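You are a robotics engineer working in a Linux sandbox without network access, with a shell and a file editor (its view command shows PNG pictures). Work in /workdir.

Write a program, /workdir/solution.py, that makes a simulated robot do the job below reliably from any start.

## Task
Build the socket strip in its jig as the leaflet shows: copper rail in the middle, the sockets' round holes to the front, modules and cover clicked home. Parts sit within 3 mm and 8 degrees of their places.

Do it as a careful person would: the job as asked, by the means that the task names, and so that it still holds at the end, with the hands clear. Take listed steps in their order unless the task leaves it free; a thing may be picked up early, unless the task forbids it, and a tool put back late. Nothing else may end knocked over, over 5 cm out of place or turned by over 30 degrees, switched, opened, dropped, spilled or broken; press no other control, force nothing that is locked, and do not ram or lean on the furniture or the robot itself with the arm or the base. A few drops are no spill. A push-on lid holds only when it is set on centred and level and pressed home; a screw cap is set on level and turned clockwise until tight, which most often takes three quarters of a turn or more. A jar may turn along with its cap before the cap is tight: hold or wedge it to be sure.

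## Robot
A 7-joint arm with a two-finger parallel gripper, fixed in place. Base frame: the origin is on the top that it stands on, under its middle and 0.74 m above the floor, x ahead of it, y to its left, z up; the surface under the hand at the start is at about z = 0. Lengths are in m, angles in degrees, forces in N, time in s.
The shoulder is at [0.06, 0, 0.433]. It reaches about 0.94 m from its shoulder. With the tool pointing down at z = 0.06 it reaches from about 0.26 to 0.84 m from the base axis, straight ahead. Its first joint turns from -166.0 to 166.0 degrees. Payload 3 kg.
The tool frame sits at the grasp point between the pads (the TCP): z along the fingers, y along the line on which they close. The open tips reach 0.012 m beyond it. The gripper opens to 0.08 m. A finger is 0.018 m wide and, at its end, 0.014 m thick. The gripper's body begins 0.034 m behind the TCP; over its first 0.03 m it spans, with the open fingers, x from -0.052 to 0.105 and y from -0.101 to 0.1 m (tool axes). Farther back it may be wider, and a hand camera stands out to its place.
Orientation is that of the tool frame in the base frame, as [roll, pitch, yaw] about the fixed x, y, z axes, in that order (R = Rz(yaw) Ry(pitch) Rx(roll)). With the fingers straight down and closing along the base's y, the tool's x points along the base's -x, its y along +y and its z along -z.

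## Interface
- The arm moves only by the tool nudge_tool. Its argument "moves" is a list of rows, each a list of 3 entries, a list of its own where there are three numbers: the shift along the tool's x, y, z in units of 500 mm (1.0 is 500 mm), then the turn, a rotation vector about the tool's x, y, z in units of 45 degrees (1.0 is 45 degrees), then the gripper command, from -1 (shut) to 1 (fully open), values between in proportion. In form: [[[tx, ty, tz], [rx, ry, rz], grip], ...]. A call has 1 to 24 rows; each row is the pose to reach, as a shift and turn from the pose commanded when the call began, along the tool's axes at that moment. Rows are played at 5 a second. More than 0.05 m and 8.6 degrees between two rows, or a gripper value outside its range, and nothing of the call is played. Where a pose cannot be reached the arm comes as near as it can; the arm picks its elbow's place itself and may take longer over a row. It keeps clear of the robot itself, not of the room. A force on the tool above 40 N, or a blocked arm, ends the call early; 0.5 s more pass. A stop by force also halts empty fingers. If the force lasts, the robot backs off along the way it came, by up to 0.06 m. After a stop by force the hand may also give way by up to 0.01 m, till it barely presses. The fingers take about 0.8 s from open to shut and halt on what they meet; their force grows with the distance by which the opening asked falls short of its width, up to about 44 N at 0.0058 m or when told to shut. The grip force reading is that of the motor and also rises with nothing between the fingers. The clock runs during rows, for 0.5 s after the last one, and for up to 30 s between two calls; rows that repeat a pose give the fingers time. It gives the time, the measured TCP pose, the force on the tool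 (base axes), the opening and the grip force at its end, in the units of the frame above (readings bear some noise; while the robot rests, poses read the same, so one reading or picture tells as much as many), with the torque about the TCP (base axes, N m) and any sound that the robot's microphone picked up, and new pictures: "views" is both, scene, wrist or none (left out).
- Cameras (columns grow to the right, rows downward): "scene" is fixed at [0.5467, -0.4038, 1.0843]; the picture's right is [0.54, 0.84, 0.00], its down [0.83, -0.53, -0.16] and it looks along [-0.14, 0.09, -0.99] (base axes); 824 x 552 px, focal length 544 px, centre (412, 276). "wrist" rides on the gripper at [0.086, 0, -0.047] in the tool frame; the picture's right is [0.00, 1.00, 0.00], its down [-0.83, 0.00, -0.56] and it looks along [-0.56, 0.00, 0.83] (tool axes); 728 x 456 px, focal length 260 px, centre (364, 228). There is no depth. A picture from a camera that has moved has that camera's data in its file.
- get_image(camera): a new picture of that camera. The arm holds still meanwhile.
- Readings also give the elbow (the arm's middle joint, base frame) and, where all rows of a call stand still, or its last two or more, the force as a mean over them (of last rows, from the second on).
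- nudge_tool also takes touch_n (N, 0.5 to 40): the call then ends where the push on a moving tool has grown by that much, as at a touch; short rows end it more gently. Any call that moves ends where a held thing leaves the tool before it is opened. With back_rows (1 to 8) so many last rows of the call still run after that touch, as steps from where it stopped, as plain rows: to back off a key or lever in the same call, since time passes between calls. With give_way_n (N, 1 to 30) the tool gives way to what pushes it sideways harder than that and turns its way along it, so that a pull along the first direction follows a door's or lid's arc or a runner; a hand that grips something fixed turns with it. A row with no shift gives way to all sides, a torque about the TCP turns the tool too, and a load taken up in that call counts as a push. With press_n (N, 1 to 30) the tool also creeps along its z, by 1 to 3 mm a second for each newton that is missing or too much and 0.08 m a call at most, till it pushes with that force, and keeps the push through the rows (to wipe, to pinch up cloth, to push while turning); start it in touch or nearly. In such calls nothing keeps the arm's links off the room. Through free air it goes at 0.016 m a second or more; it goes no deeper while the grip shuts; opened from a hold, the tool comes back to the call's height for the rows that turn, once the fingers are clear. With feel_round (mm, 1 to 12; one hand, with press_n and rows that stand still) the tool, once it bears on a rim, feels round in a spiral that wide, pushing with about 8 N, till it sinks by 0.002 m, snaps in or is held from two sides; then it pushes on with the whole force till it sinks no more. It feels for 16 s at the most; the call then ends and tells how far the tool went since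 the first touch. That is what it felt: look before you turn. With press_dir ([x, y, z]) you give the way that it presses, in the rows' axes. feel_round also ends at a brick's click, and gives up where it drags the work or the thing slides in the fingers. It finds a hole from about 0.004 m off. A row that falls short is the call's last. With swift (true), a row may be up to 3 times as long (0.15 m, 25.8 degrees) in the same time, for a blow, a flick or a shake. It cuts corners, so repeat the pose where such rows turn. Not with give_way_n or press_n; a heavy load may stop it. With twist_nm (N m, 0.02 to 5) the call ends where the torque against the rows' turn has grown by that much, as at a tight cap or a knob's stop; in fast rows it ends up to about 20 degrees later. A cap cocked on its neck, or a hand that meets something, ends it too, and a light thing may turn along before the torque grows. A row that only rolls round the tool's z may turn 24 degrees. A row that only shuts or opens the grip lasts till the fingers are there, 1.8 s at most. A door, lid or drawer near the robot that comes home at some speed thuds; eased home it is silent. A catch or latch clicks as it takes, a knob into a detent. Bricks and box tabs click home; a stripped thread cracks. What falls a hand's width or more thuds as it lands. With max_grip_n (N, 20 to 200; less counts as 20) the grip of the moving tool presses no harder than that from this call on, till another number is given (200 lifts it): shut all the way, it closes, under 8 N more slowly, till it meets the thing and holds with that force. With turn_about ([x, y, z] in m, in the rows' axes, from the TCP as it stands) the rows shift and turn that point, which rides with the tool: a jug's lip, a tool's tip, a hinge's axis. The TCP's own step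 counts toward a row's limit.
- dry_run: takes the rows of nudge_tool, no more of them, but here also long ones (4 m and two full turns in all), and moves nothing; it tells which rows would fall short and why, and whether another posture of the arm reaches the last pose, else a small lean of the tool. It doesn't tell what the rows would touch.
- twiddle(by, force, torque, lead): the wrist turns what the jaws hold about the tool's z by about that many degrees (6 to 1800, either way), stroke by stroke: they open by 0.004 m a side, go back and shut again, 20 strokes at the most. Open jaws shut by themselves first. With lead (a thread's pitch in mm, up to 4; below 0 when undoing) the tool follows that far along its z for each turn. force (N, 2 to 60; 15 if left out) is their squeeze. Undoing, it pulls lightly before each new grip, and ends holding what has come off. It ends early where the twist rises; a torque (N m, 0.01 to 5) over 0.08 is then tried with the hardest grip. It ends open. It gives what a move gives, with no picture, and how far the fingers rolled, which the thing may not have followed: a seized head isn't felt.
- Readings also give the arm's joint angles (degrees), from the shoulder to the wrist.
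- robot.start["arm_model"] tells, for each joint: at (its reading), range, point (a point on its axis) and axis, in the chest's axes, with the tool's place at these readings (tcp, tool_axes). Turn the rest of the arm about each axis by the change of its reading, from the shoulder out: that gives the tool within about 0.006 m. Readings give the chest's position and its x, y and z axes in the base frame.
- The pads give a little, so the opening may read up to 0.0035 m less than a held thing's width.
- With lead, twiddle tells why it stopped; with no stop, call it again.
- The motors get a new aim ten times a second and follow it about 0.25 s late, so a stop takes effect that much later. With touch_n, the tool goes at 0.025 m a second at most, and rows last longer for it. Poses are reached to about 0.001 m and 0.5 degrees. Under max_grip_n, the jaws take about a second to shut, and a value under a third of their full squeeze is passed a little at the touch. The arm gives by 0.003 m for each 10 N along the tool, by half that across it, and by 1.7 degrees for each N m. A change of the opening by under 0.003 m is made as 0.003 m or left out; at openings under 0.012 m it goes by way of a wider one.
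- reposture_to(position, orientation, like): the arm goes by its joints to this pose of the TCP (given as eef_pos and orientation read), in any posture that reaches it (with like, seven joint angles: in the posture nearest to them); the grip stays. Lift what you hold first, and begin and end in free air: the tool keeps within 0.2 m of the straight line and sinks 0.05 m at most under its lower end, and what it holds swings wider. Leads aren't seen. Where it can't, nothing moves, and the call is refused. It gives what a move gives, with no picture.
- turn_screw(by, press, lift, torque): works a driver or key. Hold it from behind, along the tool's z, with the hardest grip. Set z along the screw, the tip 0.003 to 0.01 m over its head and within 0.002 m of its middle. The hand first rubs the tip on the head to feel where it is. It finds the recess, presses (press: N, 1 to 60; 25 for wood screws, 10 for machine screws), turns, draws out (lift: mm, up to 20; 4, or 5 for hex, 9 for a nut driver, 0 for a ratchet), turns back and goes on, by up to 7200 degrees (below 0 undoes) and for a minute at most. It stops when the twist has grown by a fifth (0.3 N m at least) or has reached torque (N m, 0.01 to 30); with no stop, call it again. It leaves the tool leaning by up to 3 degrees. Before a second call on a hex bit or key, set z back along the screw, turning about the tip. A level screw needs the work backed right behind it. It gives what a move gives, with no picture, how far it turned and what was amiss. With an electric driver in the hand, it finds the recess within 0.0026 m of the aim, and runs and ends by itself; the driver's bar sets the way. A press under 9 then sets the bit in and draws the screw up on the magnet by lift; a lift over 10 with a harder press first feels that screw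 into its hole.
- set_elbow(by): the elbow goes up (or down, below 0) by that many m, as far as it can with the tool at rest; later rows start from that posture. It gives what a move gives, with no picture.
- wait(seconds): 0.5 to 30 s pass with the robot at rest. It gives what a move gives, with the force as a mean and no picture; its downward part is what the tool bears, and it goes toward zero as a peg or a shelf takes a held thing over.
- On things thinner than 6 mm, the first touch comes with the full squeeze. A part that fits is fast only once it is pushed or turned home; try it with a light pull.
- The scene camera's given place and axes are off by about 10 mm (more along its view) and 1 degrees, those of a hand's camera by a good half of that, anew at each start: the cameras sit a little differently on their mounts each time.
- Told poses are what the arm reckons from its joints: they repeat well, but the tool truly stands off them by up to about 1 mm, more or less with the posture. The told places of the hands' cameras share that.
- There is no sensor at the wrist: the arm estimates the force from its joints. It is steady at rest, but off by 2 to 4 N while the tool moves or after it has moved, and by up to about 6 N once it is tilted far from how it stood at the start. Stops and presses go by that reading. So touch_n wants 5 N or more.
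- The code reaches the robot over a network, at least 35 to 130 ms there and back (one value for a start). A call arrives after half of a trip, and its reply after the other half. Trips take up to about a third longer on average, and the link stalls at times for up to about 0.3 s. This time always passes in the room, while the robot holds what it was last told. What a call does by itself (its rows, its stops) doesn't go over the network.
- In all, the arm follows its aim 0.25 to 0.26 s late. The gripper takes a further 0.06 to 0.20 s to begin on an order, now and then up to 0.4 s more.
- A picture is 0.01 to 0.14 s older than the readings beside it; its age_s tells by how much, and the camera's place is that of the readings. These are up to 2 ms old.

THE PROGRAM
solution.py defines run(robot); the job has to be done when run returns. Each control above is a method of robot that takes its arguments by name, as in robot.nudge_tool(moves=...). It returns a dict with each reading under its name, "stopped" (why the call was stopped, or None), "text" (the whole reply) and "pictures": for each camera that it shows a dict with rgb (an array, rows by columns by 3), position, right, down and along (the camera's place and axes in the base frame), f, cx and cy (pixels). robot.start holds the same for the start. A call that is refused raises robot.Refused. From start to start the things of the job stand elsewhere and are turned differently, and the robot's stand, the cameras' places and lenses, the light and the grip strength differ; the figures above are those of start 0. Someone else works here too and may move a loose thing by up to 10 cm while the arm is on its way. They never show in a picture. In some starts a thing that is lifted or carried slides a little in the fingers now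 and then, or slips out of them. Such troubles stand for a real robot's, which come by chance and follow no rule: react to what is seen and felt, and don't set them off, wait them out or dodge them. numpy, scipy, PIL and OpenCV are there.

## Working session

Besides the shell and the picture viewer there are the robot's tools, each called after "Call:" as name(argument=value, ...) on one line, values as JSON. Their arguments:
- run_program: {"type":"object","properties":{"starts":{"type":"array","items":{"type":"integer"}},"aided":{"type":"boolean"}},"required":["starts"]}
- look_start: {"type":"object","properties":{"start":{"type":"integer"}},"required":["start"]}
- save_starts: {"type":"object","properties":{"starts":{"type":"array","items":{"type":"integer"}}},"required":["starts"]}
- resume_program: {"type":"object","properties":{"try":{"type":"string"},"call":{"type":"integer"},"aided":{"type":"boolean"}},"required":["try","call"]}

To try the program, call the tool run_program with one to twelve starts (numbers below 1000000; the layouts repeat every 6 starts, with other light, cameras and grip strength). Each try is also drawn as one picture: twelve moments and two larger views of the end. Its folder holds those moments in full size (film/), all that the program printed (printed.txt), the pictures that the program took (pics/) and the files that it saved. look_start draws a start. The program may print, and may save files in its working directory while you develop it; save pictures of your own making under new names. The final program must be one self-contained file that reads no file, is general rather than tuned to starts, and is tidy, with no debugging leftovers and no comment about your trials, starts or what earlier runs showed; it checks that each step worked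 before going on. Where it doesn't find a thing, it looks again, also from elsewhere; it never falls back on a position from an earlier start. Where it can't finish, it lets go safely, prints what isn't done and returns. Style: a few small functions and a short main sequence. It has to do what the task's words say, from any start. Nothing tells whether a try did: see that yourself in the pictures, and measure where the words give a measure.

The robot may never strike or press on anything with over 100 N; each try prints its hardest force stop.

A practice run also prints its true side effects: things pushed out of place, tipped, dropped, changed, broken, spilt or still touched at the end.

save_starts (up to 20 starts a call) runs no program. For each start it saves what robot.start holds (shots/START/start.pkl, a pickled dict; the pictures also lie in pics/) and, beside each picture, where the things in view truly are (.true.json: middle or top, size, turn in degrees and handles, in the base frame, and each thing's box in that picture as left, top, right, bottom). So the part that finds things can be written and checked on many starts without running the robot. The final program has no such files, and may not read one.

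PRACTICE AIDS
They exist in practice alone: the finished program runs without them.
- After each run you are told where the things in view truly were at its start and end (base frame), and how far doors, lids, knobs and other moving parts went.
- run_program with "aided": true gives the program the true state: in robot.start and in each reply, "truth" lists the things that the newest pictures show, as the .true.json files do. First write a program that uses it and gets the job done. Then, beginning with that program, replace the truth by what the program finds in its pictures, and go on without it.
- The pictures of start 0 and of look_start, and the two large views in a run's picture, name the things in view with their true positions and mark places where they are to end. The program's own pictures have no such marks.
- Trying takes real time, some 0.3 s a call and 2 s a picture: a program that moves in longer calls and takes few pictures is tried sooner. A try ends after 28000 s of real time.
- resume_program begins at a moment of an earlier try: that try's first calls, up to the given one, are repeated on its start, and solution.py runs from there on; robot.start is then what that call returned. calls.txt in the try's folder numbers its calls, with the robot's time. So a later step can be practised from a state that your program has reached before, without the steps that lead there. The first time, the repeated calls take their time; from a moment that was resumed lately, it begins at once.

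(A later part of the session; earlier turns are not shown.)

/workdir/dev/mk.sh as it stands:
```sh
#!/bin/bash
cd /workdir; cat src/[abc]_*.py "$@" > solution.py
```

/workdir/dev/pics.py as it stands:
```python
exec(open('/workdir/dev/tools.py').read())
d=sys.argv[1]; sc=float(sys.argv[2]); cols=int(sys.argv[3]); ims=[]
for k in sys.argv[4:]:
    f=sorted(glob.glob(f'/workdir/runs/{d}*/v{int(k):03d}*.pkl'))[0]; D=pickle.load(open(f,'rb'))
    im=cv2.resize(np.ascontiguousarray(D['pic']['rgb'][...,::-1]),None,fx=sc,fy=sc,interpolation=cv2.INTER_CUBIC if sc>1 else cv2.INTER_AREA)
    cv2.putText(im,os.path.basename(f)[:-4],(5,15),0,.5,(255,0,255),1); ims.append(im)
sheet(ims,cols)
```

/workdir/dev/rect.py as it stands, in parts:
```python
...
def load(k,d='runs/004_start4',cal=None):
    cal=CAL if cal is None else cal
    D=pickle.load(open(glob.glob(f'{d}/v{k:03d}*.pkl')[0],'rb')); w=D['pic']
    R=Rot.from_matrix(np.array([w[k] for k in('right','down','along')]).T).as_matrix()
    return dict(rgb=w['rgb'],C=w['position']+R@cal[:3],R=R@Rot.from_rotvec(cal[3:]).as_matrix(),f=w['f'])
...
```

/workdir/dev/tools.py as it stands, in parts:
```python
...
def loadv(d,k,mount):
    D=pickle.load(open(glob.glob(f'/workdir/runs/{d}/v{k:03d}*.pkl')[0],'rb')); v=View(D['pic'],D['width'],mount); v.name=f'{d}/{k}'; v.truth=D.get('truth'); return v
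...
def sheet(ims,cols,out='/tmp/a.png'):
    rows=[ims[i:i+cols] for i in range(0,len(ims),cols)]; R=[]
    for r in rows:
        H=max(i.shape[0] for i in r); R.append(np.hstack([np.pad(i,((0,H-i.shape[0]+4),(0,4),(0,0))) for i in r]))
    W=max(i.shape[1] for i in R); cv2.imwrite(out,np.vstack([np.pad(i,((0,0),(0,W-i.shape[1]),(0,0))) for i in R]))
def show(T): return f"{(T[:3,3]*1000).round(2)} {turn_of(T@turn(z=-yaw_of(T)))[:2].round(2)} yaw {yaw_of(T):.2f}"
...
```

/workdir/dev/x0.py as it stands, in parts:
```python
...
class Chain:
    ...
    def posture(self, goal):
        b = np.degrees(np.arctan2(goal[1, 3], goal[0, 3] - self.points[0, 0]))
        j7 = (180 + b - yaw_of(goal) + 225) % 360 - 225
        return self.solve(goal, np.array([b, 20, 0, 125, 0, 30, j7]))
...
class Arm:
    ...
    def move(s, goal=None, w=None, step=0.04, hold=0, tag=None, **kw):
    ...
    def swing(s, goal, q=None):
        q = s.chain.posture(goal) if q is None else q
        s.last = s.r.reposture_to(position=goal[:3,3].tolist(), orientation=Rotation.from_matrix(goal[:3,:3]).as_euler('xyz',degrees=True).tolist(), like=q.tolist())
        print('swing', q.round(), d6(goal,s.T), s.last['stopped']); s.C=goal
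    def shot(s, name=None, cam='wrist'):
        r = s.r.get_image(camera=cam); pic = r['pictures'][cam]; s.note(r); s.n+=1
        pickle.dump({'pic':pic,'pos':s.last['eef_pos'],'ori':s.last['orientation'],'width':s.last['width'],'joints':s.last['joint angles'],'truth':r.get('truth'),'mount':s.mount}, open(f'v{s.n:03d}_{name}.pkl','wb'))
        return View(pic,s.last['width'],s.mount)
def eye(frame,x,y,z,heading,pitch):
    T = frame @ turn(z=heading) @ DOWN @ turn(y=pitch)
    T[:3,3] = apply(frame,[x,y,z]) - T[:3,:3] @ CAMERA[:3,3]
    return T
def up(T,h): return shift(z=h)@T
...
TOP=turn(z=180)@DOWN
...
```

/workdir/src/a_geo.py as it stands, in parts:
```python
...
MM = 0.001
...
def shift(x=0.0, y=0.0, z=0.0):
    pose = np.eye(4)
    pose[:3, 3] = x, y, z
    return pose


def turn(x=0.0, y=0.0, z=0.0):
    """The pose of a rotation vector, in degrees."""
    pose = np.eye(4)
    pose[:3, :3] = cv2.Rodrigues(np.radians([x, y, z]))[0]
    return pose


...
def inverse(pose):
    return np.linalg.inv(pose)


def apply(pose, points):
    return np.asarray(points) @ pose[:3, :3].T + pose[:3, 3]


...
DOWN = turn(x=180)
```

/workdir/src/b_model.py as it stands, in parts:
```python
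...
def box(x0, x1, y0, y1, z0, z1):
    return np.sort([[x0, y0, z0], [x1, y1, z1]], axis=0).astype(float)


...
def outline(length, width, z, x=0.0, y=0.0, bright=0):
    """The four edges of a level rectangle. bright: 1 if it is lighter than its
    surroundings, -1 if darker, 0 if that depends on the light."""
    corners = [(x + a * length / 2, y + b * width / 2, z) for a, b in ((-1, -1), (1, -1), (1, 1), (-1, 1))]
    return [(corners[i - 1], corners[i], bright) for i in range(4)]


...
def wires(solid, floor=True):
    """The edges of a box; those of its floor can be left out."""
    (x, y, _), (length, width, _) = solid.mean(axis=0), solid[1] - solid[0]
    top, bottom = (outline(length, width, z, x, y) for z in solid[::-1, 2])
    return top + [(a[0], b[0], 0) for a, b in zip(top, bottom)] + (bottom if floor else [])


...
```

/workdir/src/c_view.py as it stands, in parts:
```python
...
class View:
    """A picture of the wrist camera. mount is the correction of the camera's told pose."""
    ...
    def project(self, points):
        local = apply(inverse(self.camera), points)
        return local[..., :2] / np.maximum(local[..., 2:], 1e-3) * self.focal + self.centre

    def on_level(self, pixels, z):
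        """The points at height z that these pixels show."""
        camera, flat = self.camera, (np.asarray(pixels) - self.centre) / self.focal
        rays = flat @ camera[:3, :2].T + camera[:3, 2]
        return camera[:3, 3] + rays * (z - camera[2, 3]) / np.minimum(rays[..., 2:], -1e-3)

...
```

```bash
cd /workdir; grep -v "^swing\|^lift\|^down\|^near\|^shut" runs/012_start3/printed.txt | sed "s/'wrist_force': \[[^]]*\], 'mean/'mean/; s/, 'grip_force.: [0-9.]*//" | cut -c1-160; tail -1 runs/012_start3/calls.txt;  ls runs/012_start3/*.pkl | xargs -n1 basename | tr '\n' ' '
```

```text
   z [ 0.31 -0.03 -0.79  0.2   0.1   0.2 ] [-2.18, 0.29, 2.19] None
   z [ 0.31 -0.03 -0.69  0.2   0.1   0.2 ] [-3.51, 1.17, 8.15] None
   z [ 0.31 -0.03 -0.59  0.2   0.1   0.3 ] [-4.18, 1.6, 11.13] None
   z [ 0.31 -0.03 -0.59  0.2   0.1   0.3 ] [-4.81, 2.06, 13.98] None
   z [0.61 0.37 0.41 0.2  0.1  0.3 ] [-7.14, 3.22, 18.23] snap
switch seen [ 736.47 -211.9     0.04] [-0.  0.] yaw -2.84 0.81
 in hand [ 0.18  0.17 -0.19 -0.05 -0.13  0.03] 0.64 tool [ 0.5  -1.29  0.56 -0.    0.08  0.21]
 in hand [-0.02 -0.01  0.04 -0.   -0.05  0.  ] 0.59 tool [ 0.26 -0.72 -0.4  -0.21  0.07 -0.03]
 base [-0.13 -0.68  0.17 -0.    0.01 -0.09] 0.56
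touch [ 0.03  0.83 -3.84 -0.05 -0.29 -0.13] {'stopped': 'stopped in row 5: the force on the tool ', 'wrist_force': [-2.5, -0.3, 4.1], 'width': 0.0294} 
   z [ 0.07 -0.01 -1.43 -0.06 -0.26 -0.11]
   z [ 0.02  0.83 -0.94 -0.05 -0.29 -0.13] [-3.93, 0.56, 4.08] None
   z [-0.29  1.03  0.26 -0.15 -0.39 -0.13] [-4.55, 1.59, 8.25] snap
   z [ 0.17  0.18 -0.31 -0.19 -0.37 -0.1 ] hand [ 0.78 -0.04  0.07 -0.08 -1.28  0.02]
open [-0.2  0.3 -1.9 -0.1 -0.1 -0. ] {'mean force': [-3.13, 1.01, -1.55], 'width': 0.0464} 
switch [-127.76   -0.28    5.37    0.05    0.19   -0.27] 0.6550465818777702
breaker seen [ 787.19 -229.77   -0.06] [-0.   -0.01] yaw -23.51 0.73
 in hand [ 0.5   0.09  0.27  0.05  0.12 -0.08] 0.71 tool [ 0.04 -1.09  0.29 -0.01  0.11  0.13]
 in hand [-0.07  0.03 -0.04  0.01  0.07  0.02] 0.71 tool [ 0.1  -0.68 -0.27  0.    0.18 -0.14]
 base [-0.27 -0.52  0.07 -0.   -0.01 -0.09] 0.39
touch [-1.01  0.51 -8.37 -0.16 -0.31  0.27] {'stopped': 'stopped in row 4: the force on the tool ', 'wrist_force': [-2.1, 0.0, -0.5], 'width': 0.0274} 
   z [-0.33 -0.18 -5.86 -0.22 -0.34  0.25]
   z [-0.9   0.41 -5.27 -0.16 -0.41  0.27] [-2.61, 0.47, 2.26] None
   z [-0.39  0.81 -2.67 -0.16 -0.31  0.27] [-2.06, 0.08, -1.18] None
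   z [-0.49  0.91 -1.47 -0.16 -0.31  0.27] [-2.52, 1.18, 0.55] None
   z [-0.59  0.81 -1.37 -0.16 -0.31  0.27] [-4.22, 1.32, 4.67] None
   z [-0.28  0.81 -0.27 -0.06 -0.01  0.27] [-3.96, 0.04, 6.38] snap
   z [ 0.14 -0.2  -0.59 -0.06 -0.02  0.24] hand [ 0.63 -0.04 -0.48 -0.    3.15 -0.  ]
open [ 1.05  0.29 -2.41  0.2   0.4  -0.1 ] {'mean force': [-2.06, -1.31, -1.57], 'width': 0.0464} 
breaker [-100.76   -0.2     5.24    0.18   -0.04   -0.12] 0.6504466017891771
boot seen [ 765.34 -111.84    0.1 ] [-0. -0.] yaw -19.69 0.81
 in hand [ 0.23  0.06 -0.04 -0.    0.03 -0.  ] 0.31 tool [ 0.14 -1.55 -0.51 -0.07 -0.    0.02]
 in hand [ 0.13 -0.19  0.09  0.    0.02  0.01] 0.35 tool [ 0.49 -0.52 -0.4  -0.   -0.07  0.11]
 base [-0.81 -0.34 -0.05  0.    0.02  0.03] 0.42
touch [-0.46  0.77 -3.05 -0.   -0.07  0.12] {'stopped': 'stopped in row 6: the force on the tool ', 'wrist_force': [1.0, 2.0, -0.2], 'width': 0.0144} 
   z [-0.24  0.04 -0.49 -0.02 -0.06  0.12]
   z [-0.56  0.77 -0.05 -0.   -0.07  0.12] [0.77, 2.24, 2.9] None
   z [-0.66  0.67  0.15 -0.   -0.07  0.12] [0.16, 2.84, 8.87] None
   z [-0.76  0.47  0.15 -0.   -0.07  0.12] [-0.23, 3.33, 12.24] None
   z [-0.76  0.47  0.25 -0.   -0.17  0.02] [0.86, 3.38, 17.81] None
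   z [-0.76  0.37  0.25 -0.   -0.17  0.02] [0.55, 3.72, 20.87] None
   z [-1.06  0.07  0.25  0.1  -0.17  0.02] [-0.08, 4.49, 27.0] None
   z [-1.16 -0.13  0.25  0.1  -0.27  0.02] [-0.37, 4.85, 30.13] None
   z [-0.96 -1.25 -0.12  0.05 -0.21  0.08] hand [ 0.05  0.04  0.14 -0.01  0.29 -0.  ]
open [ -0.8  -1.  -10.5  -0.    0.   -0. ] {'mean force': [-0.33, 2.45, 0.64], 'width': 0.0464} 
boot [-154.19   -0.86    4.82    0.1    -0.49   -0.03] 0.5039264257255015
cover seen [ 704.06 -315.28    0.07] [ 0.01 -0.04] yaw 3.83 0.87
 in hand [-0.21 -0.07 -0.41  0.04  0.01 -0.11] 0.6 tool [ 0.46 -0.7  -0.5  -0.07  0.13 -0.12]
 in hand [ 0.02  0.02 -0.03  0.03  0.01 -0.  ] 0.63 tool [ 0.05 -0.68 -0.71 -0.1   0.06 -0.15]
 base [0. 0. 0. 0. 0. 0.] 0.0
touch [-0.52  0.18 -4.25 -0.07  0.02  0.12] {'stopped': 'stopped in row 7: the force on the tool ', 'wrist_force': [-1.4, -1.0, 0.9], 'width': 0.0578} 
   z [ 0.07 -0.48 -1.59 -0.1   0.    0.11]
   z [-0.51  0.18 -1.25 -0.07  0.02  0.02] [-2.35, 0.69, 3.24] None
   z [-0.61  0.18 -1.15 -0.07 -0.08  0.12] [-2.16, 1.1, 8.3] None
   z [-0.71  0.18 -1.15 -0.07 -0.08  0.12] [-3.78, 3.17, 11.61] None
   z [-0.71  0.08 -1.05 -0.07 -0.18  0.12] [-4.27, 3.12, 15.99] None
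   z [-0.71  0.08 -0.95 -0.07 -0.28  0.12] [-6.2, 3.88, 19.69] None
   z [-0.81  0.08 -0.85 -0.07 -0.28  0.12] [-7.63, 3.75, 21.85] None
   z [-0.21  0.39  0.15 -0.07 -0.18  0.12] [-9.27, 5.47, 27.19] snap
   z [-0.21  0.39  0.15 -0.07 -0.18  0.12] [-9.92, 5.91, 29.9] None
   z [-0.21  0.39  0.25 -0.07 -0.18  0.12] [-11.57, 6.65, 35.44] None
open [  0.6   0.4 -12.    0.1  -0.2   0.1] {'mean force': [-2.28, -0.52, 0.29], 'width': 0.0798} 
cover [-0.51 -0.05  8.27 -0.01 -0.05 -0.14] 0.8469801096532873 [{'name': 'strip cover', 'centre': [0.45, -0.2, 0.032], 'size': [0.336, 0.058, 0.031], 'yaw': 0.0
303 340.3 s get_image
v001_first.pkl v002_switch_pre.pkl v003_switch_held.pkl v004_switch_over.pkl v005_touch.pkl v006_pressed.pkl v007_in.pkl v008_breaker_pre.pkl v009_breaker_held.pkl v010_breaker_over.pkl v011_touch.pkl v012_pressed.pkl v013_in.pkl v014_boot_pre.pkl v015_boot_held.pkl v016_boot_over.pkl v017_touch.pkl v018_pressed.pkl v019_in.pkl v020_cover_pre.pkl v021_cover_held.pkl v022_cover_over.pkl v023_touch.pkl v024_pressed.pkl v025_in.pkl 
```

```bash
cd /workdir; python dev/pics.py 012 .75 3 2 4 10 15 16 19 20 22 25
```

```text
(no output)
```

View /tmp/a.png

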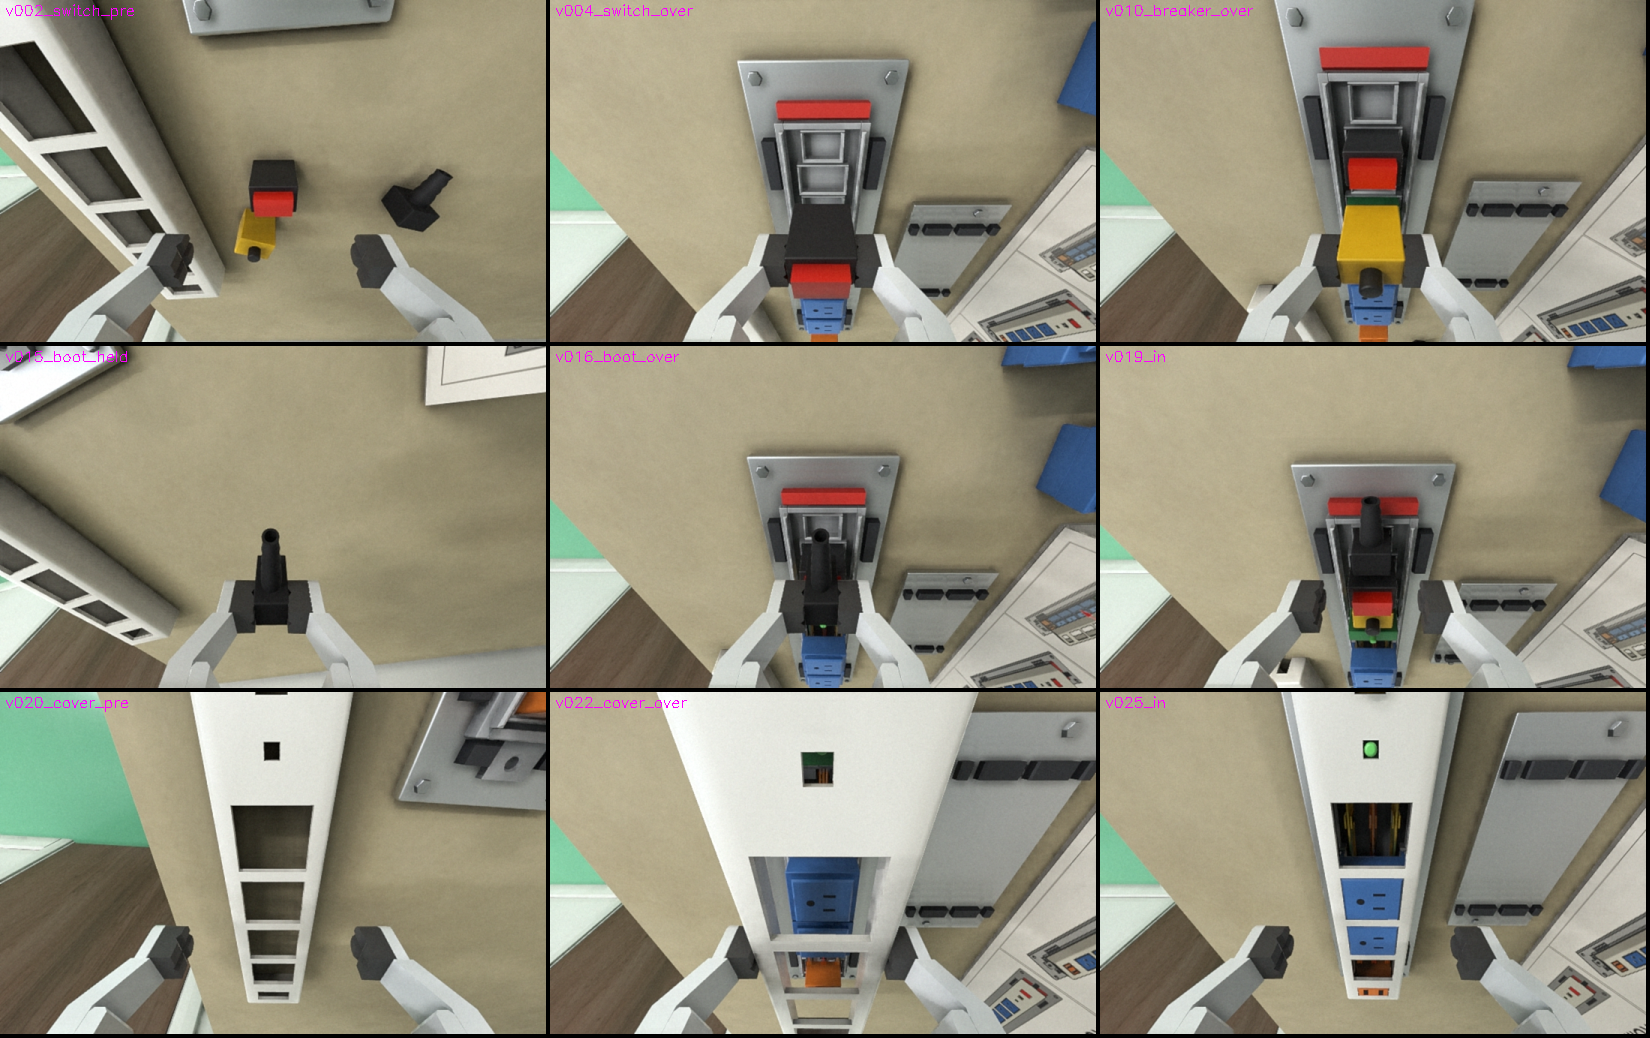

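```bash
cd /workdir; cat > /tmp/v.py <<'E'
exec(open('/workdir/dev/tools.py').read())
m=np.array([3.6,4.15,2.1,-0.23,-0.01,-0.09]); ims=[]
for d,k,mm in (('005_start4',100,m),('005_start4',101,m),('006_start2',0,m*0),('006_start1',0,m*0)):
    v=loadv(d,k,mm); print(show(v.camera)); im=(255*(v.rgb[...,::-1]/255)**.6).astype(np.uint8).copy()
    for a,b,_ in wires(box(-160,160,-150,150,90,120)):
        P=np.linspace(a,b,60)*MM; l=apply(inverse(v.camera),P); 
        for p in v.project(P[l[:,2]>0.02]): cv2.circle(im,tuple(int(x) for x in np.clip(p,-9,2000)),1,(255,0,255),-1)
    ims.append(im)
sheet(ims,2)
E
python /tmp/v.py
```

```text
[ 254.99 -291.34  297.81] [-131.71  -61.7 ] yaw -154.90
[ 250.24 -292.64  297.62] [-132.87  -58.98] yaw -156.06
[ 388.9 -305.7  550.5] [-131.51  122.33] yaw 137.07
[ 271.6 -397.5  549.7] [-84.02 159.02] yaw 117.85
```

View /tmp/a.png

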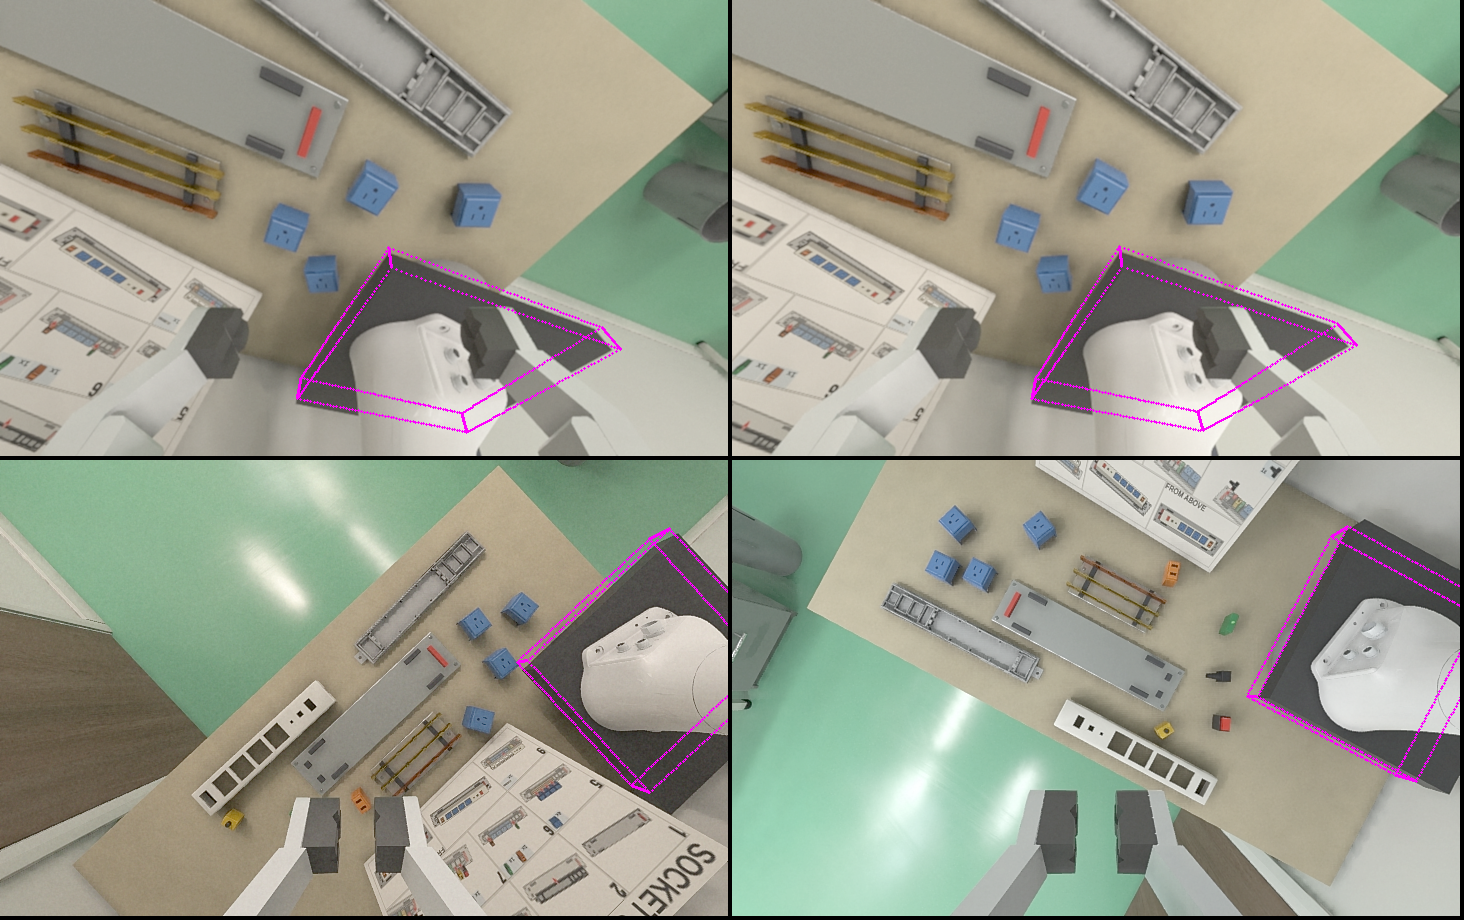

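```bash
cd /workdir; cat > dev/x1.py <<'E'
def run(robot):
    a=Arm(robot); J=shift(0.45,-0.2,0.008)
    a.move(up(a.C,0.02),w=0.08)
    for x,y,z,h,p in ((0.36,-0.2,0.14,-35,-15),(0.12,-0.36,0.14,-100,-15),(0.36,-0.04,0.16,-30,-15),(0.3,-0.3,0.3,-60,10)):
        T=eye(np.eye(4),x,y,z,h,p)
        if a.chain.posture(T) is None: print('no',x,y); continue
        a.swing(T); a.shot('plinth')
    # touch the side y- with the hand's end, the front with the hand's back, and the top with the fingers
    T=shift(0.0,-0.30,0.055)@TOP
    a.swing(up(T,0.1)); a.move(T); a.move(shift(y=0.07)@T,step=0.005,touch_n=6,tag='side'); print(show(a.T)); a.move(T); a.move(up(T,0.12))
    T=shift(0.0,-0.30,0.055)@turn(z=90)@TOP
    a.swing(up(T,0.12)); a.move(T); a.move(shift(y=0.11)@T,step=0.005,touch_n=6,tag='back'); print(show(a.T),a.last['joint angles']); a.move(T); a.move(up(T,0.12))
    T=shift(0.14,-0.13,0.14)@turn(z=-58)@turn(y=35)@turn(z=-30)@DOWN
    a.swing(up(T,0.03)); a.move(T,w=0,hold=3); a.move(up(T,-0.05),step=0.005,touch_n=6,tag='top'); print(show(a.T),a.last['joint angles']); a.shot('top'); a.move(T)
    print(robot.start['arm_model'])
E
dev/mk.sh dev/x0.py dev/x1.py
```

```text
(no output)
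```

Call:
run_program(starts=[1], aided=true)

```text
start 1: the program crashed; ended at 22 s after 12 calls; force stops 0; side effects: none; picture: runs/013_start1/film.png
truly, at the start (base frame, m): bottom shell middle [0.3, -0.685, 0.007], turned 91.0 degrees; brass rail middle [0.08, -0.45, 0.013], turned 90.0 degrees; copper rail middle [0.05, -0.45, 0.013], turned 90.0 degrees; brass rail middle [0.11, -0.45, 0.013], turned 90.0 degrees; cord boot middle [0.133, -0.191, 0.014], turned 115.0 degrees; socket module middle [0.179, -0.705, 0.018], turned 91.0 degrees; socket module middle [0.201, -0.776, 0.018], turned 92.0 degrees; socket module middle [0.043, -0.643, 0.018], turned 67.0 degrees; socket module middle [0.112, -0.792, 0.018], turned 72.0 degrees; switch module middle [0.212, -0.14, 0.019], turned 114.0 degrees; breaker module middle [0.278, -0.236, 0.02], turned 60.0 degrees; charger module middle [-0.004, -0.37, 0.018], turned 107.0 degrees; strip cover middle [0.343, -0.268, 0.016], turned 90.0 degrees
truly, at the end (base frame, m): bottom shell middle [0.3, -0.685, 0.007], turned 91.0 degrees; brass rail middle [0.08, -0.45, 0.013], turned 90.0 degrees; copper rail middle [0.05, -0.45, 0.013], turned 90.0 degrees; brass rail middle [0.11, -0.45, 0.013], turned 90.0 degrees; cord boot middle [0.133, -0.191, 0.014], turned 115.0 degrees; socket module middle [0.179, -0.705, 0.018], turned 91.0 degrees; socket module middle [0.201, -0.776, 0.018], turned 92.0 degrees; socket module middle [0.043, -0.643, 0.018], turned 67.0 degrees; socket module middle [0.112, -0.792, 0.018], turned 72.0 degrees; switch module middle [0.212, -0.14, 0.019], turned 114.0 degrees; breaker module middle [0.278, -0.236, 0.02], turned 60.0 degrees; charger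 module middle [-0.004, -0.37, 0.018], turned 107.0 degrees; surge module middle [0.03, -0.22, 0.018], turned 95.0 degrees; strip cover middle [0.343, -0.268, 0.016], turned 90.0 degrees; leaflet middle [-0.159, -0.505, 0.133], turned 87.0 degrees
swing [ -30.   13.   -2.  167.    4.   15. -182.] [-0.34 -0.14  0.46  0.07 -0.1  -0.1 ] None
swing [ -73.   13.    1.  165.   25.   16. -177.] [ 0.42  0.15 -0.46  0.05  0.1   0.19] None
swing [  95.   31.  -73.  170.   77.   43. -205.] [10.48 46.42  8.85 -1.18 -3.14  9.77] the arm was blocked; the commanded pose is now the measured one
no 0.3 -0.3
swing [ -22.   18.  -61.  165.   69.   17. -150.] [ 0.4  0.2  0.4 -0.2 -0.2 -0. ] None
side [ 0.3 -1.8  0.5 -0.1 -0.1 -0.1] {'wrist_force': [-0.9, 0.3, 0.8], 'width': 0.08, 'grip_force': 0.0, 'hardest press of base, trunk or arm so far': '34 N'} 
[  -0.3 -231.8   54.5] [-179.9    -0.31] yaw -179.90
Traceback (most recent call last):
  File "solution.py", line 388, in run
    a.swing(up(T,0.12)); a.move(T); a.move(shift(y=0.11)@T,step=0.005,touch_n=6,tag='back'); print(show(a.T),a.last['joint angles']); a.move(T); a.move(up(T,0.12))
    ~~~~~~~^^^^^^^^^^^^
  File "solution.py", line 350, in swing
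    s.last = s.r.reposture_to(position=goal[:3,3].tolist(), orientation=Rotation.from_matrix(goal[:3,:3]).as_euler('xyz',degrees=True).tolist(), like=q.tolist())
                                                                                                                                                      ^^^^^^^^
AttributeError: 'NoneType' object has no attribute 'tolist'
```

```bash
cd /workdir; cut -c1-1200 runs/013_start1/printed.txt | head -8; python dev/pics.py 013 1 2 1 2 3 4
```

```text
swing [ -30.   13.   -2.  167.    4.   15. -182.] [-0.34 -0.14  0.46  0.07 -0.1  -0.1 ] None
swing [ -73.   13.    1.  165.   25.   16. -177.] [ 0.42  0.15 -0.46  0.05  0.1   0.19] None
swing [  95.   31.  -73.  170.   77.   43. -205.] [10.48 46.42  8.85 -1.18 -3.14  9.77] the arm was blocked; the commanded pose is now the measured one
no 0.3 -0.3
swing [ -22.   18.  -61.  165.   69.   17. -150.] [ 0.4  0.2  0.4 -0.2 -0.2 -0. ] None
side [ 0.3 -1.8  0.5 -0.1 -0.1 -0.1] {'wrist_force': [-0.9, 0.3, 0.8], 'width': 0.08, 'grip_force': 0.0, 'hardest press of base, trunk or arm so far': '34 N'} 
[  -0.3 -231.8   54.5] [-179.9    -0.31] yaw -179.90
Traceback (most recent call last):Traceback (most recent call last):
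  File "/workdir/dev/pics.py", line 4, in <module>
    f=sorted(glob.glob(f'/workdir/runs/{d}*/v{int(k):03d}*.pkl'))[0]; D=pickle.load(open(f,'rb'))
      ~~~~~~~~~~~~~~~~~~~~~~~~~~~~~~~~~~~~~~~~~~~~~~~~~~~~~~~~~~~^^^
IndexError: list index out of range
```

View /tmp/a.png

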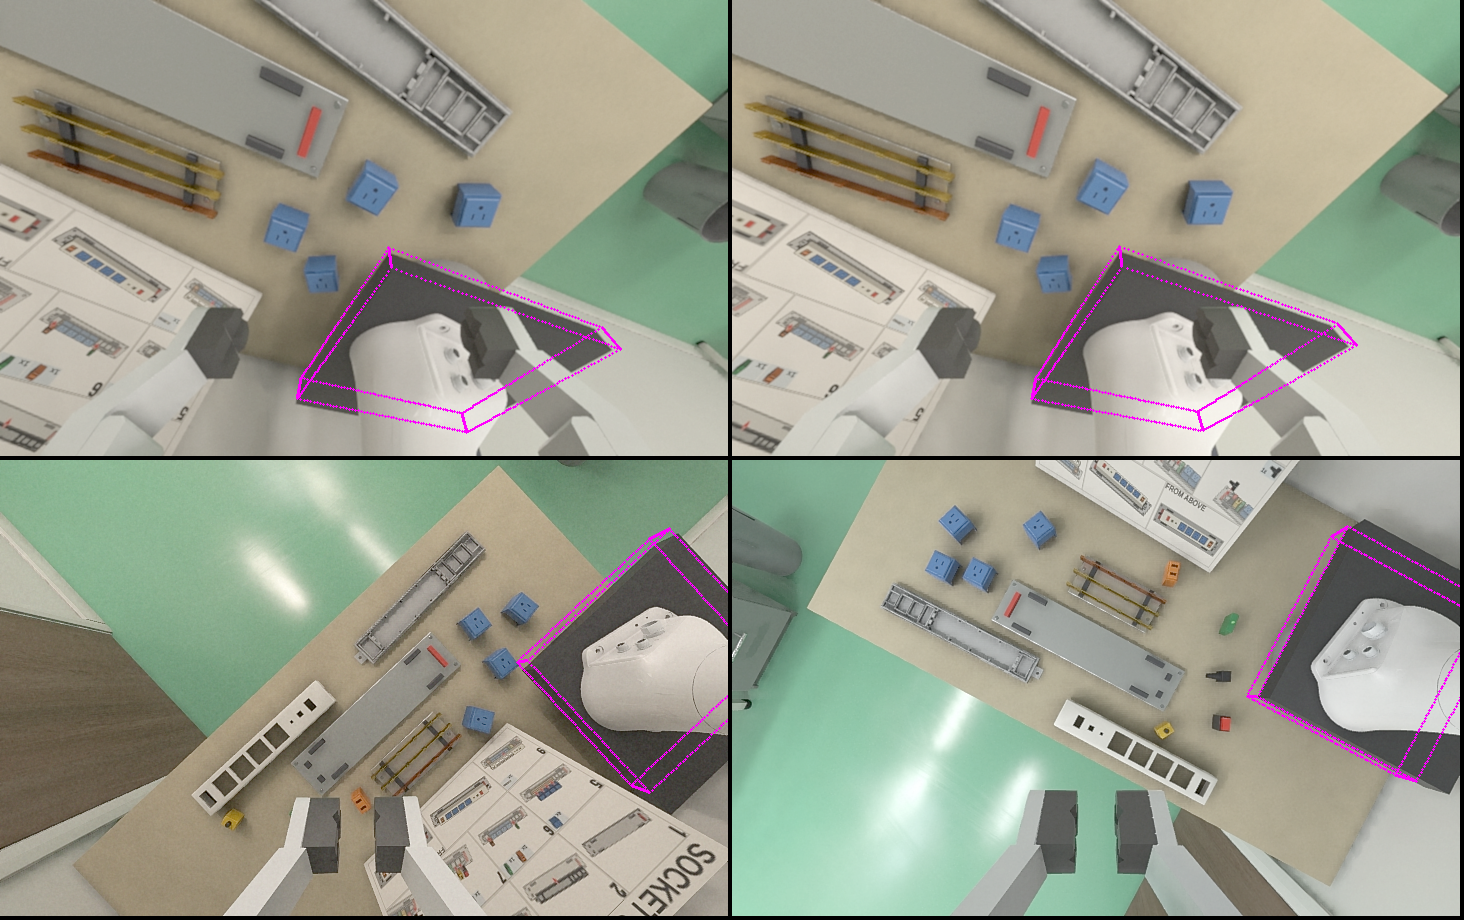

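```bash
cd /workdir; cat > /tmp/v.py <<'E'
exec(open('/workdir/dev/tools.py').read())
ims=[]
for d,k,mm in (('013_start1',1,np.zeros(6)),('013_start1',2,np.zeros(6)),('013_start1',3,np.zeros(6))):
    v=loadv(d,k,mm); print(show(v.camera)); im=(255*(v.rgb[...,::-1]/255)**.6).astype(np.uint8).copy()
    for a,b,_ in outline(320,300,100):
        P=np.linspace(a,b,30)*MM; l=apply(inverse(v.camera),P); 
        for p in v.project(P[l[:,2]>0.02]): cv2.circle(im,tuple(int(x) for x in np.clip(p,-9,2000)),1,(255,0,255),-1)
    ims.append(im)
ims.append(cv2.resize(cv2.imread(sorted(glob.glob('/workdir/runs/013_start1/film/*'))[-1]),(728,456)))
sheet(ims,2)
E
python /tmp/v.py; ls runs/013_start1/film
```

```text
[ 361.  -199.5  139.7] [ -74.62 -107.24] yaw -124.85
[ 120.9 -360.4  140.8] [-128.9    22.94] yaw 169.93
[338.  -96.3 144.5] [-82.2  -97.98] yaw -129.04
00_0s.png
01_0s.png
02_7s.png
03_7s.png
04_7s.png
05_15s.png
06_15s.png
07_21s.png
08_21s.png
09_21s.png
10_22s.png
11_22s.png
```

View /tmp/a.png

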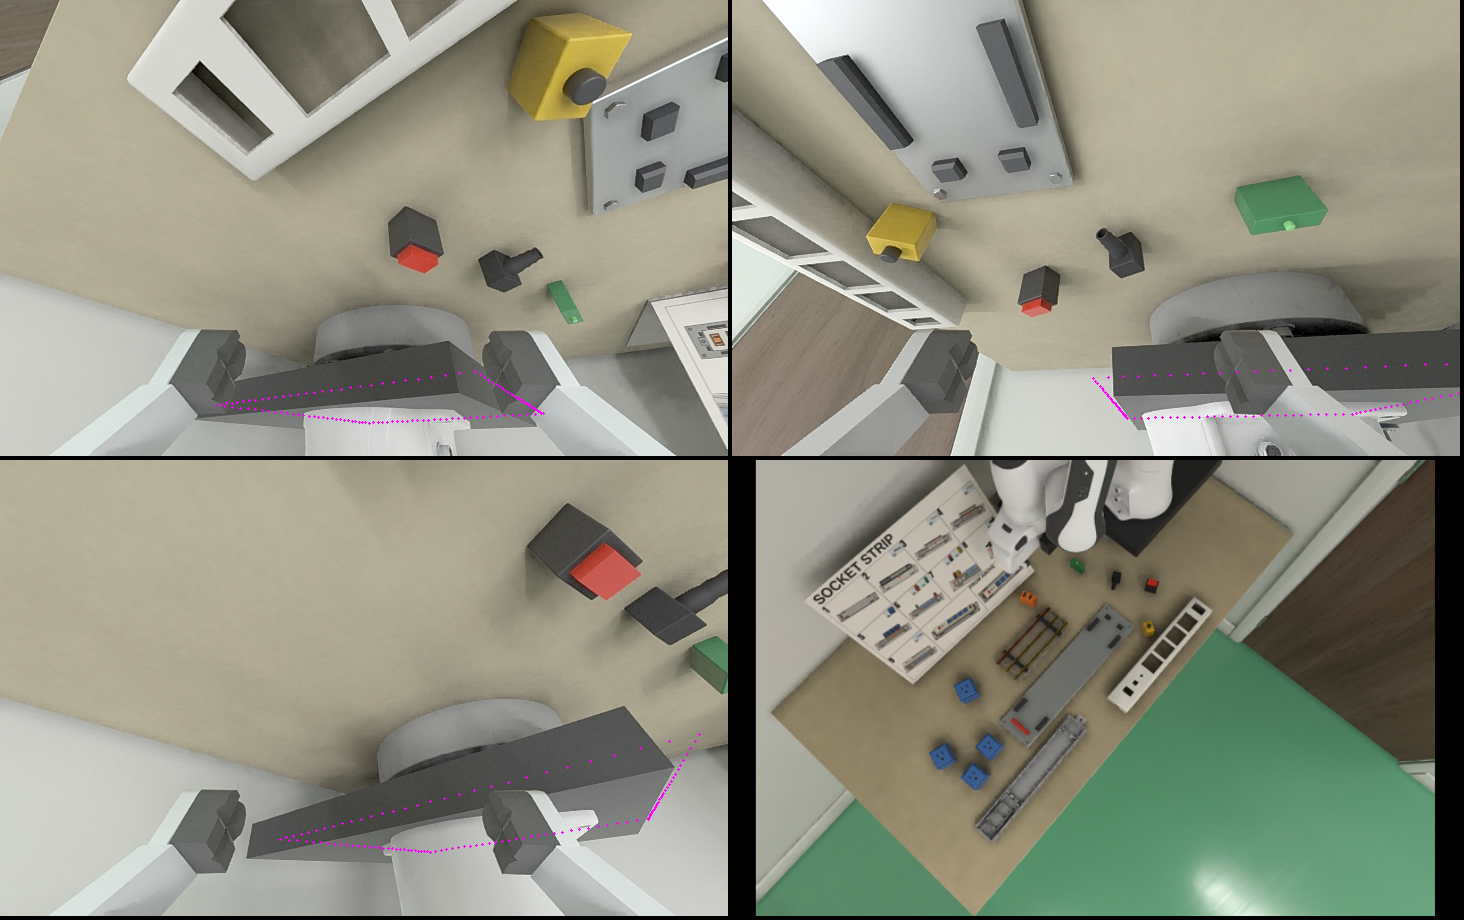

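```bash
cd /workdir; cat > /tmp/v.py <<'E'
exec(open('/workdir/dev/tools.py').read())
V=[loadv('013_start1',k,np.zeros(6)) for k in (1,2,3)]
def f(p):
    x,y,z0,z1,y2=p
    r=[V[0].project(np.array([x,-y,z1]))-(457,390),V[0].project(np.array([x,-y,z0]))-(448,341),V[1].project(np.array([x,-y,z1]))-(382,394),V[1].project(np.array([x,-y,z0]))-(380,347),
       V[2].project(np.array([x,-y,z1]))-(673,308),V[2].project(np.array([x,-y,z0]))-(625,247),V[2].project(np.array([x,y2,z1]))-(247,398),V[2].project(np.array([x,y2,z0]))-(251,363)]
    return np.concatenate(r)
r=least_squares(f,[.16,.15,.07,.1,.15]); print(r.x,r.fun.round(1))
print(V[1].on_level([[545,271],[420,315],[620,300]],0), V[0].on_level([[400,305],[320,330]],0))
import pickle; S=pickle.load(open('/workdir/shots/1/start.pkl','rb')); print(S['arm_model'])
E
python /tmp/v.py
```

```text
[0.14914957 0.1359677  0.07463511 0.10843846 0.22286778] [ 6.   0.9  4.2 -0.9 -3.1  0.6 -2.7 -0.7 -2.9 -0.4 -2.8  1.6 -0.4  1.
  1.4  2.5]
[[-0.02264286 -0.1003523   0.        ]
 [ 0.10540047 -0.0086371   0.        ]
 [-0.13649782 -0.01157833  0.        ]] [[ 0.07742858 -0.0582444   0.        ]
 [ 0.06772306  0.0860481   0.        ]]
{'at': [-62.71, -5.16, -0.42, 151.92, 0.0, 33.31, -63.13], 'range': [[-164.0, 164.0], [-99.0, 99.0], [-164.0, 164.0], [6.0, 174.0], [-164.0, 164.0], [-33.0, 179.0], [-209.0, 119.0]], 'point': [[0.06, 0.0, 0.0], [0.06, 0.0, 0.0], [0.047, 0.0253, 0.3148], [0.0841, -0.048, 0.3222], [0.2106, -0.2973, 0.0462], [0.2106, -0.2973, 0.0462], [0.2504, -0.3756, -0.0609]], 'axis': [[0.0, 0.0, 1.0], [0.8887, 0.4585, 0.0], [-0.0413, 0.08, 0.9959], [0.892, 0.452, 0.0007], [0.2483, -0.4888, -0.8363], [0.8921, 0.4519, 0.0007], [0.0001, 0.0013, -1.0]], 'slides': [False, False, False, False, False, False, False], 'tcp': [0.2504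, -0.3755, -0.1609], 'tool_axes': [[-1.0, 0.0, -0.0001], [0.0, 1.0, 0.0013], [0.0001, 0.0013, -1.0]]}
```

Call:
save_starts(starts=[12,13,14,15,16,17,18,19,20,21,22,23,24,25,26,27,28,29,30,31])

```text
shots/12: start.pkl, pics/000_scene.true.json, pics/000_wrist.true.json
shots/13: start.pkl, pics/000_scene.true.json, pics/000_wrist.true.json
shots/14: start.pkl, pics/000_scene.true.json, pics/000_wrist.true.json
shots/15: start.pkl, pics/000_scene.true.json, pics/000_wrist.true.json
shots/16: start.pkl, pics/000_scene.true.json, pics/000_wrist.true.json
shots/17: start.pkl, pics/000_scene.true.json, pics/000_wrist.true.json
shots/18: start.pkl, pics/000_scene.true.json, pics/000_wrist.true.json
shots/19: start.pkl, pics/000_scene.true.json, pics/000_wrist.true.json
shots/20: start.pkl, pics/000_scene.true.json, pics/000_wrist.true.json
shots/21: start.pkl, pics/000_scene.true.json, pics/000_wrist.true.json
shots/22: start.pkl, pics/000_scene.true.json, pics/000_wrist.true.json
shots/23: start.pkl, pics/000_scene.true.json, pics/000_wrist.true.json
shots/24: start.pkl, pics/000_scene.true.json, pics/000_wrist.true.json
shots/25: start.pkl, pics/000_scene.true.json, pics/000_wrist.true.json
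shots/26: start.pkl, pics/000_scene.true.json, pics/000_wrist.true.json
shots/27: start.pkl, pics/000_scene.true.json, pics/000_wrist.true.json
shots/28: start.pkl, pics/000_scene.true.json, pics/000_wrist.true.json
shots/29: start.pkl, pics/000_scene.true.json, pics/000_wrist.true.json
shots/30: start.pkl, pics/000_scene.true.json, pics/000_wrist.true.json
shots/31: start.pkl, pics/000_scene.true.json, pics/000_wrist.true.json
```

```bash
cd /workdir; cat > /tmp/v.py <<'E'
exec(open('/workdir/dev/tools.py').read())
import json
ims=[];C={}
for s in range(32):
    S=pickle.load(open(f'shots/{s}/start.pkl','rb')); v=View(S['pictures']['wrist'],0.08,np.zeros(6))
    ims.append(cv2.resize(v.rgb[...,::-1].astype(np.uint8),None,fx=.3,fy=.3,interpolation=cv2.INTER_AREA))
sheet(ims,7)
for L in range(6):
    P=[{(t['name'],tuple(t['centre'][:2]),t['yaw']) for t in json.load(open(f'shots/{s}/pics/000_scene.true.json'))['things']} for s in range(L,32,6)]
    print(L,[sorted(p-P[0]) for p in P[1:]])
E
python /tmp/v.py | cut -c1-900
```

```text
0 [[('socket module', (0.263, -0.102), -14.0)], [('socket module', (0.263, -0.102), -14.0)], [('leaflet', (0.543, 0.142), 1.0), ('socket module', (0.263, -0.102), -14.0)], [('leaflet', (0.543, 0.142), 1.0), ('socket module', (0.263, -0.102), -14.0)], [('socket module', (0.263, -0.102), -14.0)]]
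1 [[('leaflet', (-0.159, -0.505), 87.0), ('surge module', (0.03, -0.22), 95.0)], [('surge module', (0.03, -0.22), 95.0)], [('leaflet', (-0.159, -0.505), 87.0), ('surge module', (0.03, -0.22), 95.0)], [('bottom shell', (0.3, -0.684), 91.0), ('leaflet', (-0.159, -0.505), 87.0), ('socket module', (0.044, -0.643), 67.0), ('strip cover', (0.343, -0.267), 90.0), ('surge module', (0.03, -0.22), 95.0)], [('bottom shell', (0.3, -0.684), 91.0), ('socket module', (0.044, -0.643), 67.0), ('strip cover', (0.343, -0.267), 90.0), ('surge module', (0.03, -0.22), 95.0)]]
2 [[], [], [], []]
3 [[], [], [], []]
4 [[('bottom shell', (0.27, -0.302), -7.0), ('breaker module', (0.719, -0.134), 15.0), ('cord boot', (0.792, -0.144), -26.0)], [('bottom shell', (0.27, -0.302), -7.0), ('breaker module', (0.719, -0.134), 15.0), ('cord boot', (0.792, -0.144), -26.0)], [('bottom shell', (0.27, -0.302), -7.0), ('breaker module', (0.719, -0.134), 15.0), ('cord boot', (0.792, -0.144), -26.0)], [('bottom shell', (0.27, -0.302), -7.0), ('breaker module', (0.719, -0.134), 15.0), ('cord boot', (0.792, -0.144), -26.0)]]
5 [[('leaflet', (0.477, 0.042), 1.0)], [('leaflet', (0.477, 0.042), 1.0)], [('leaflet', (0.477, 0.042), 1.0)], [('leaflet', (0.477, 0.042), 1.0)]]
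```

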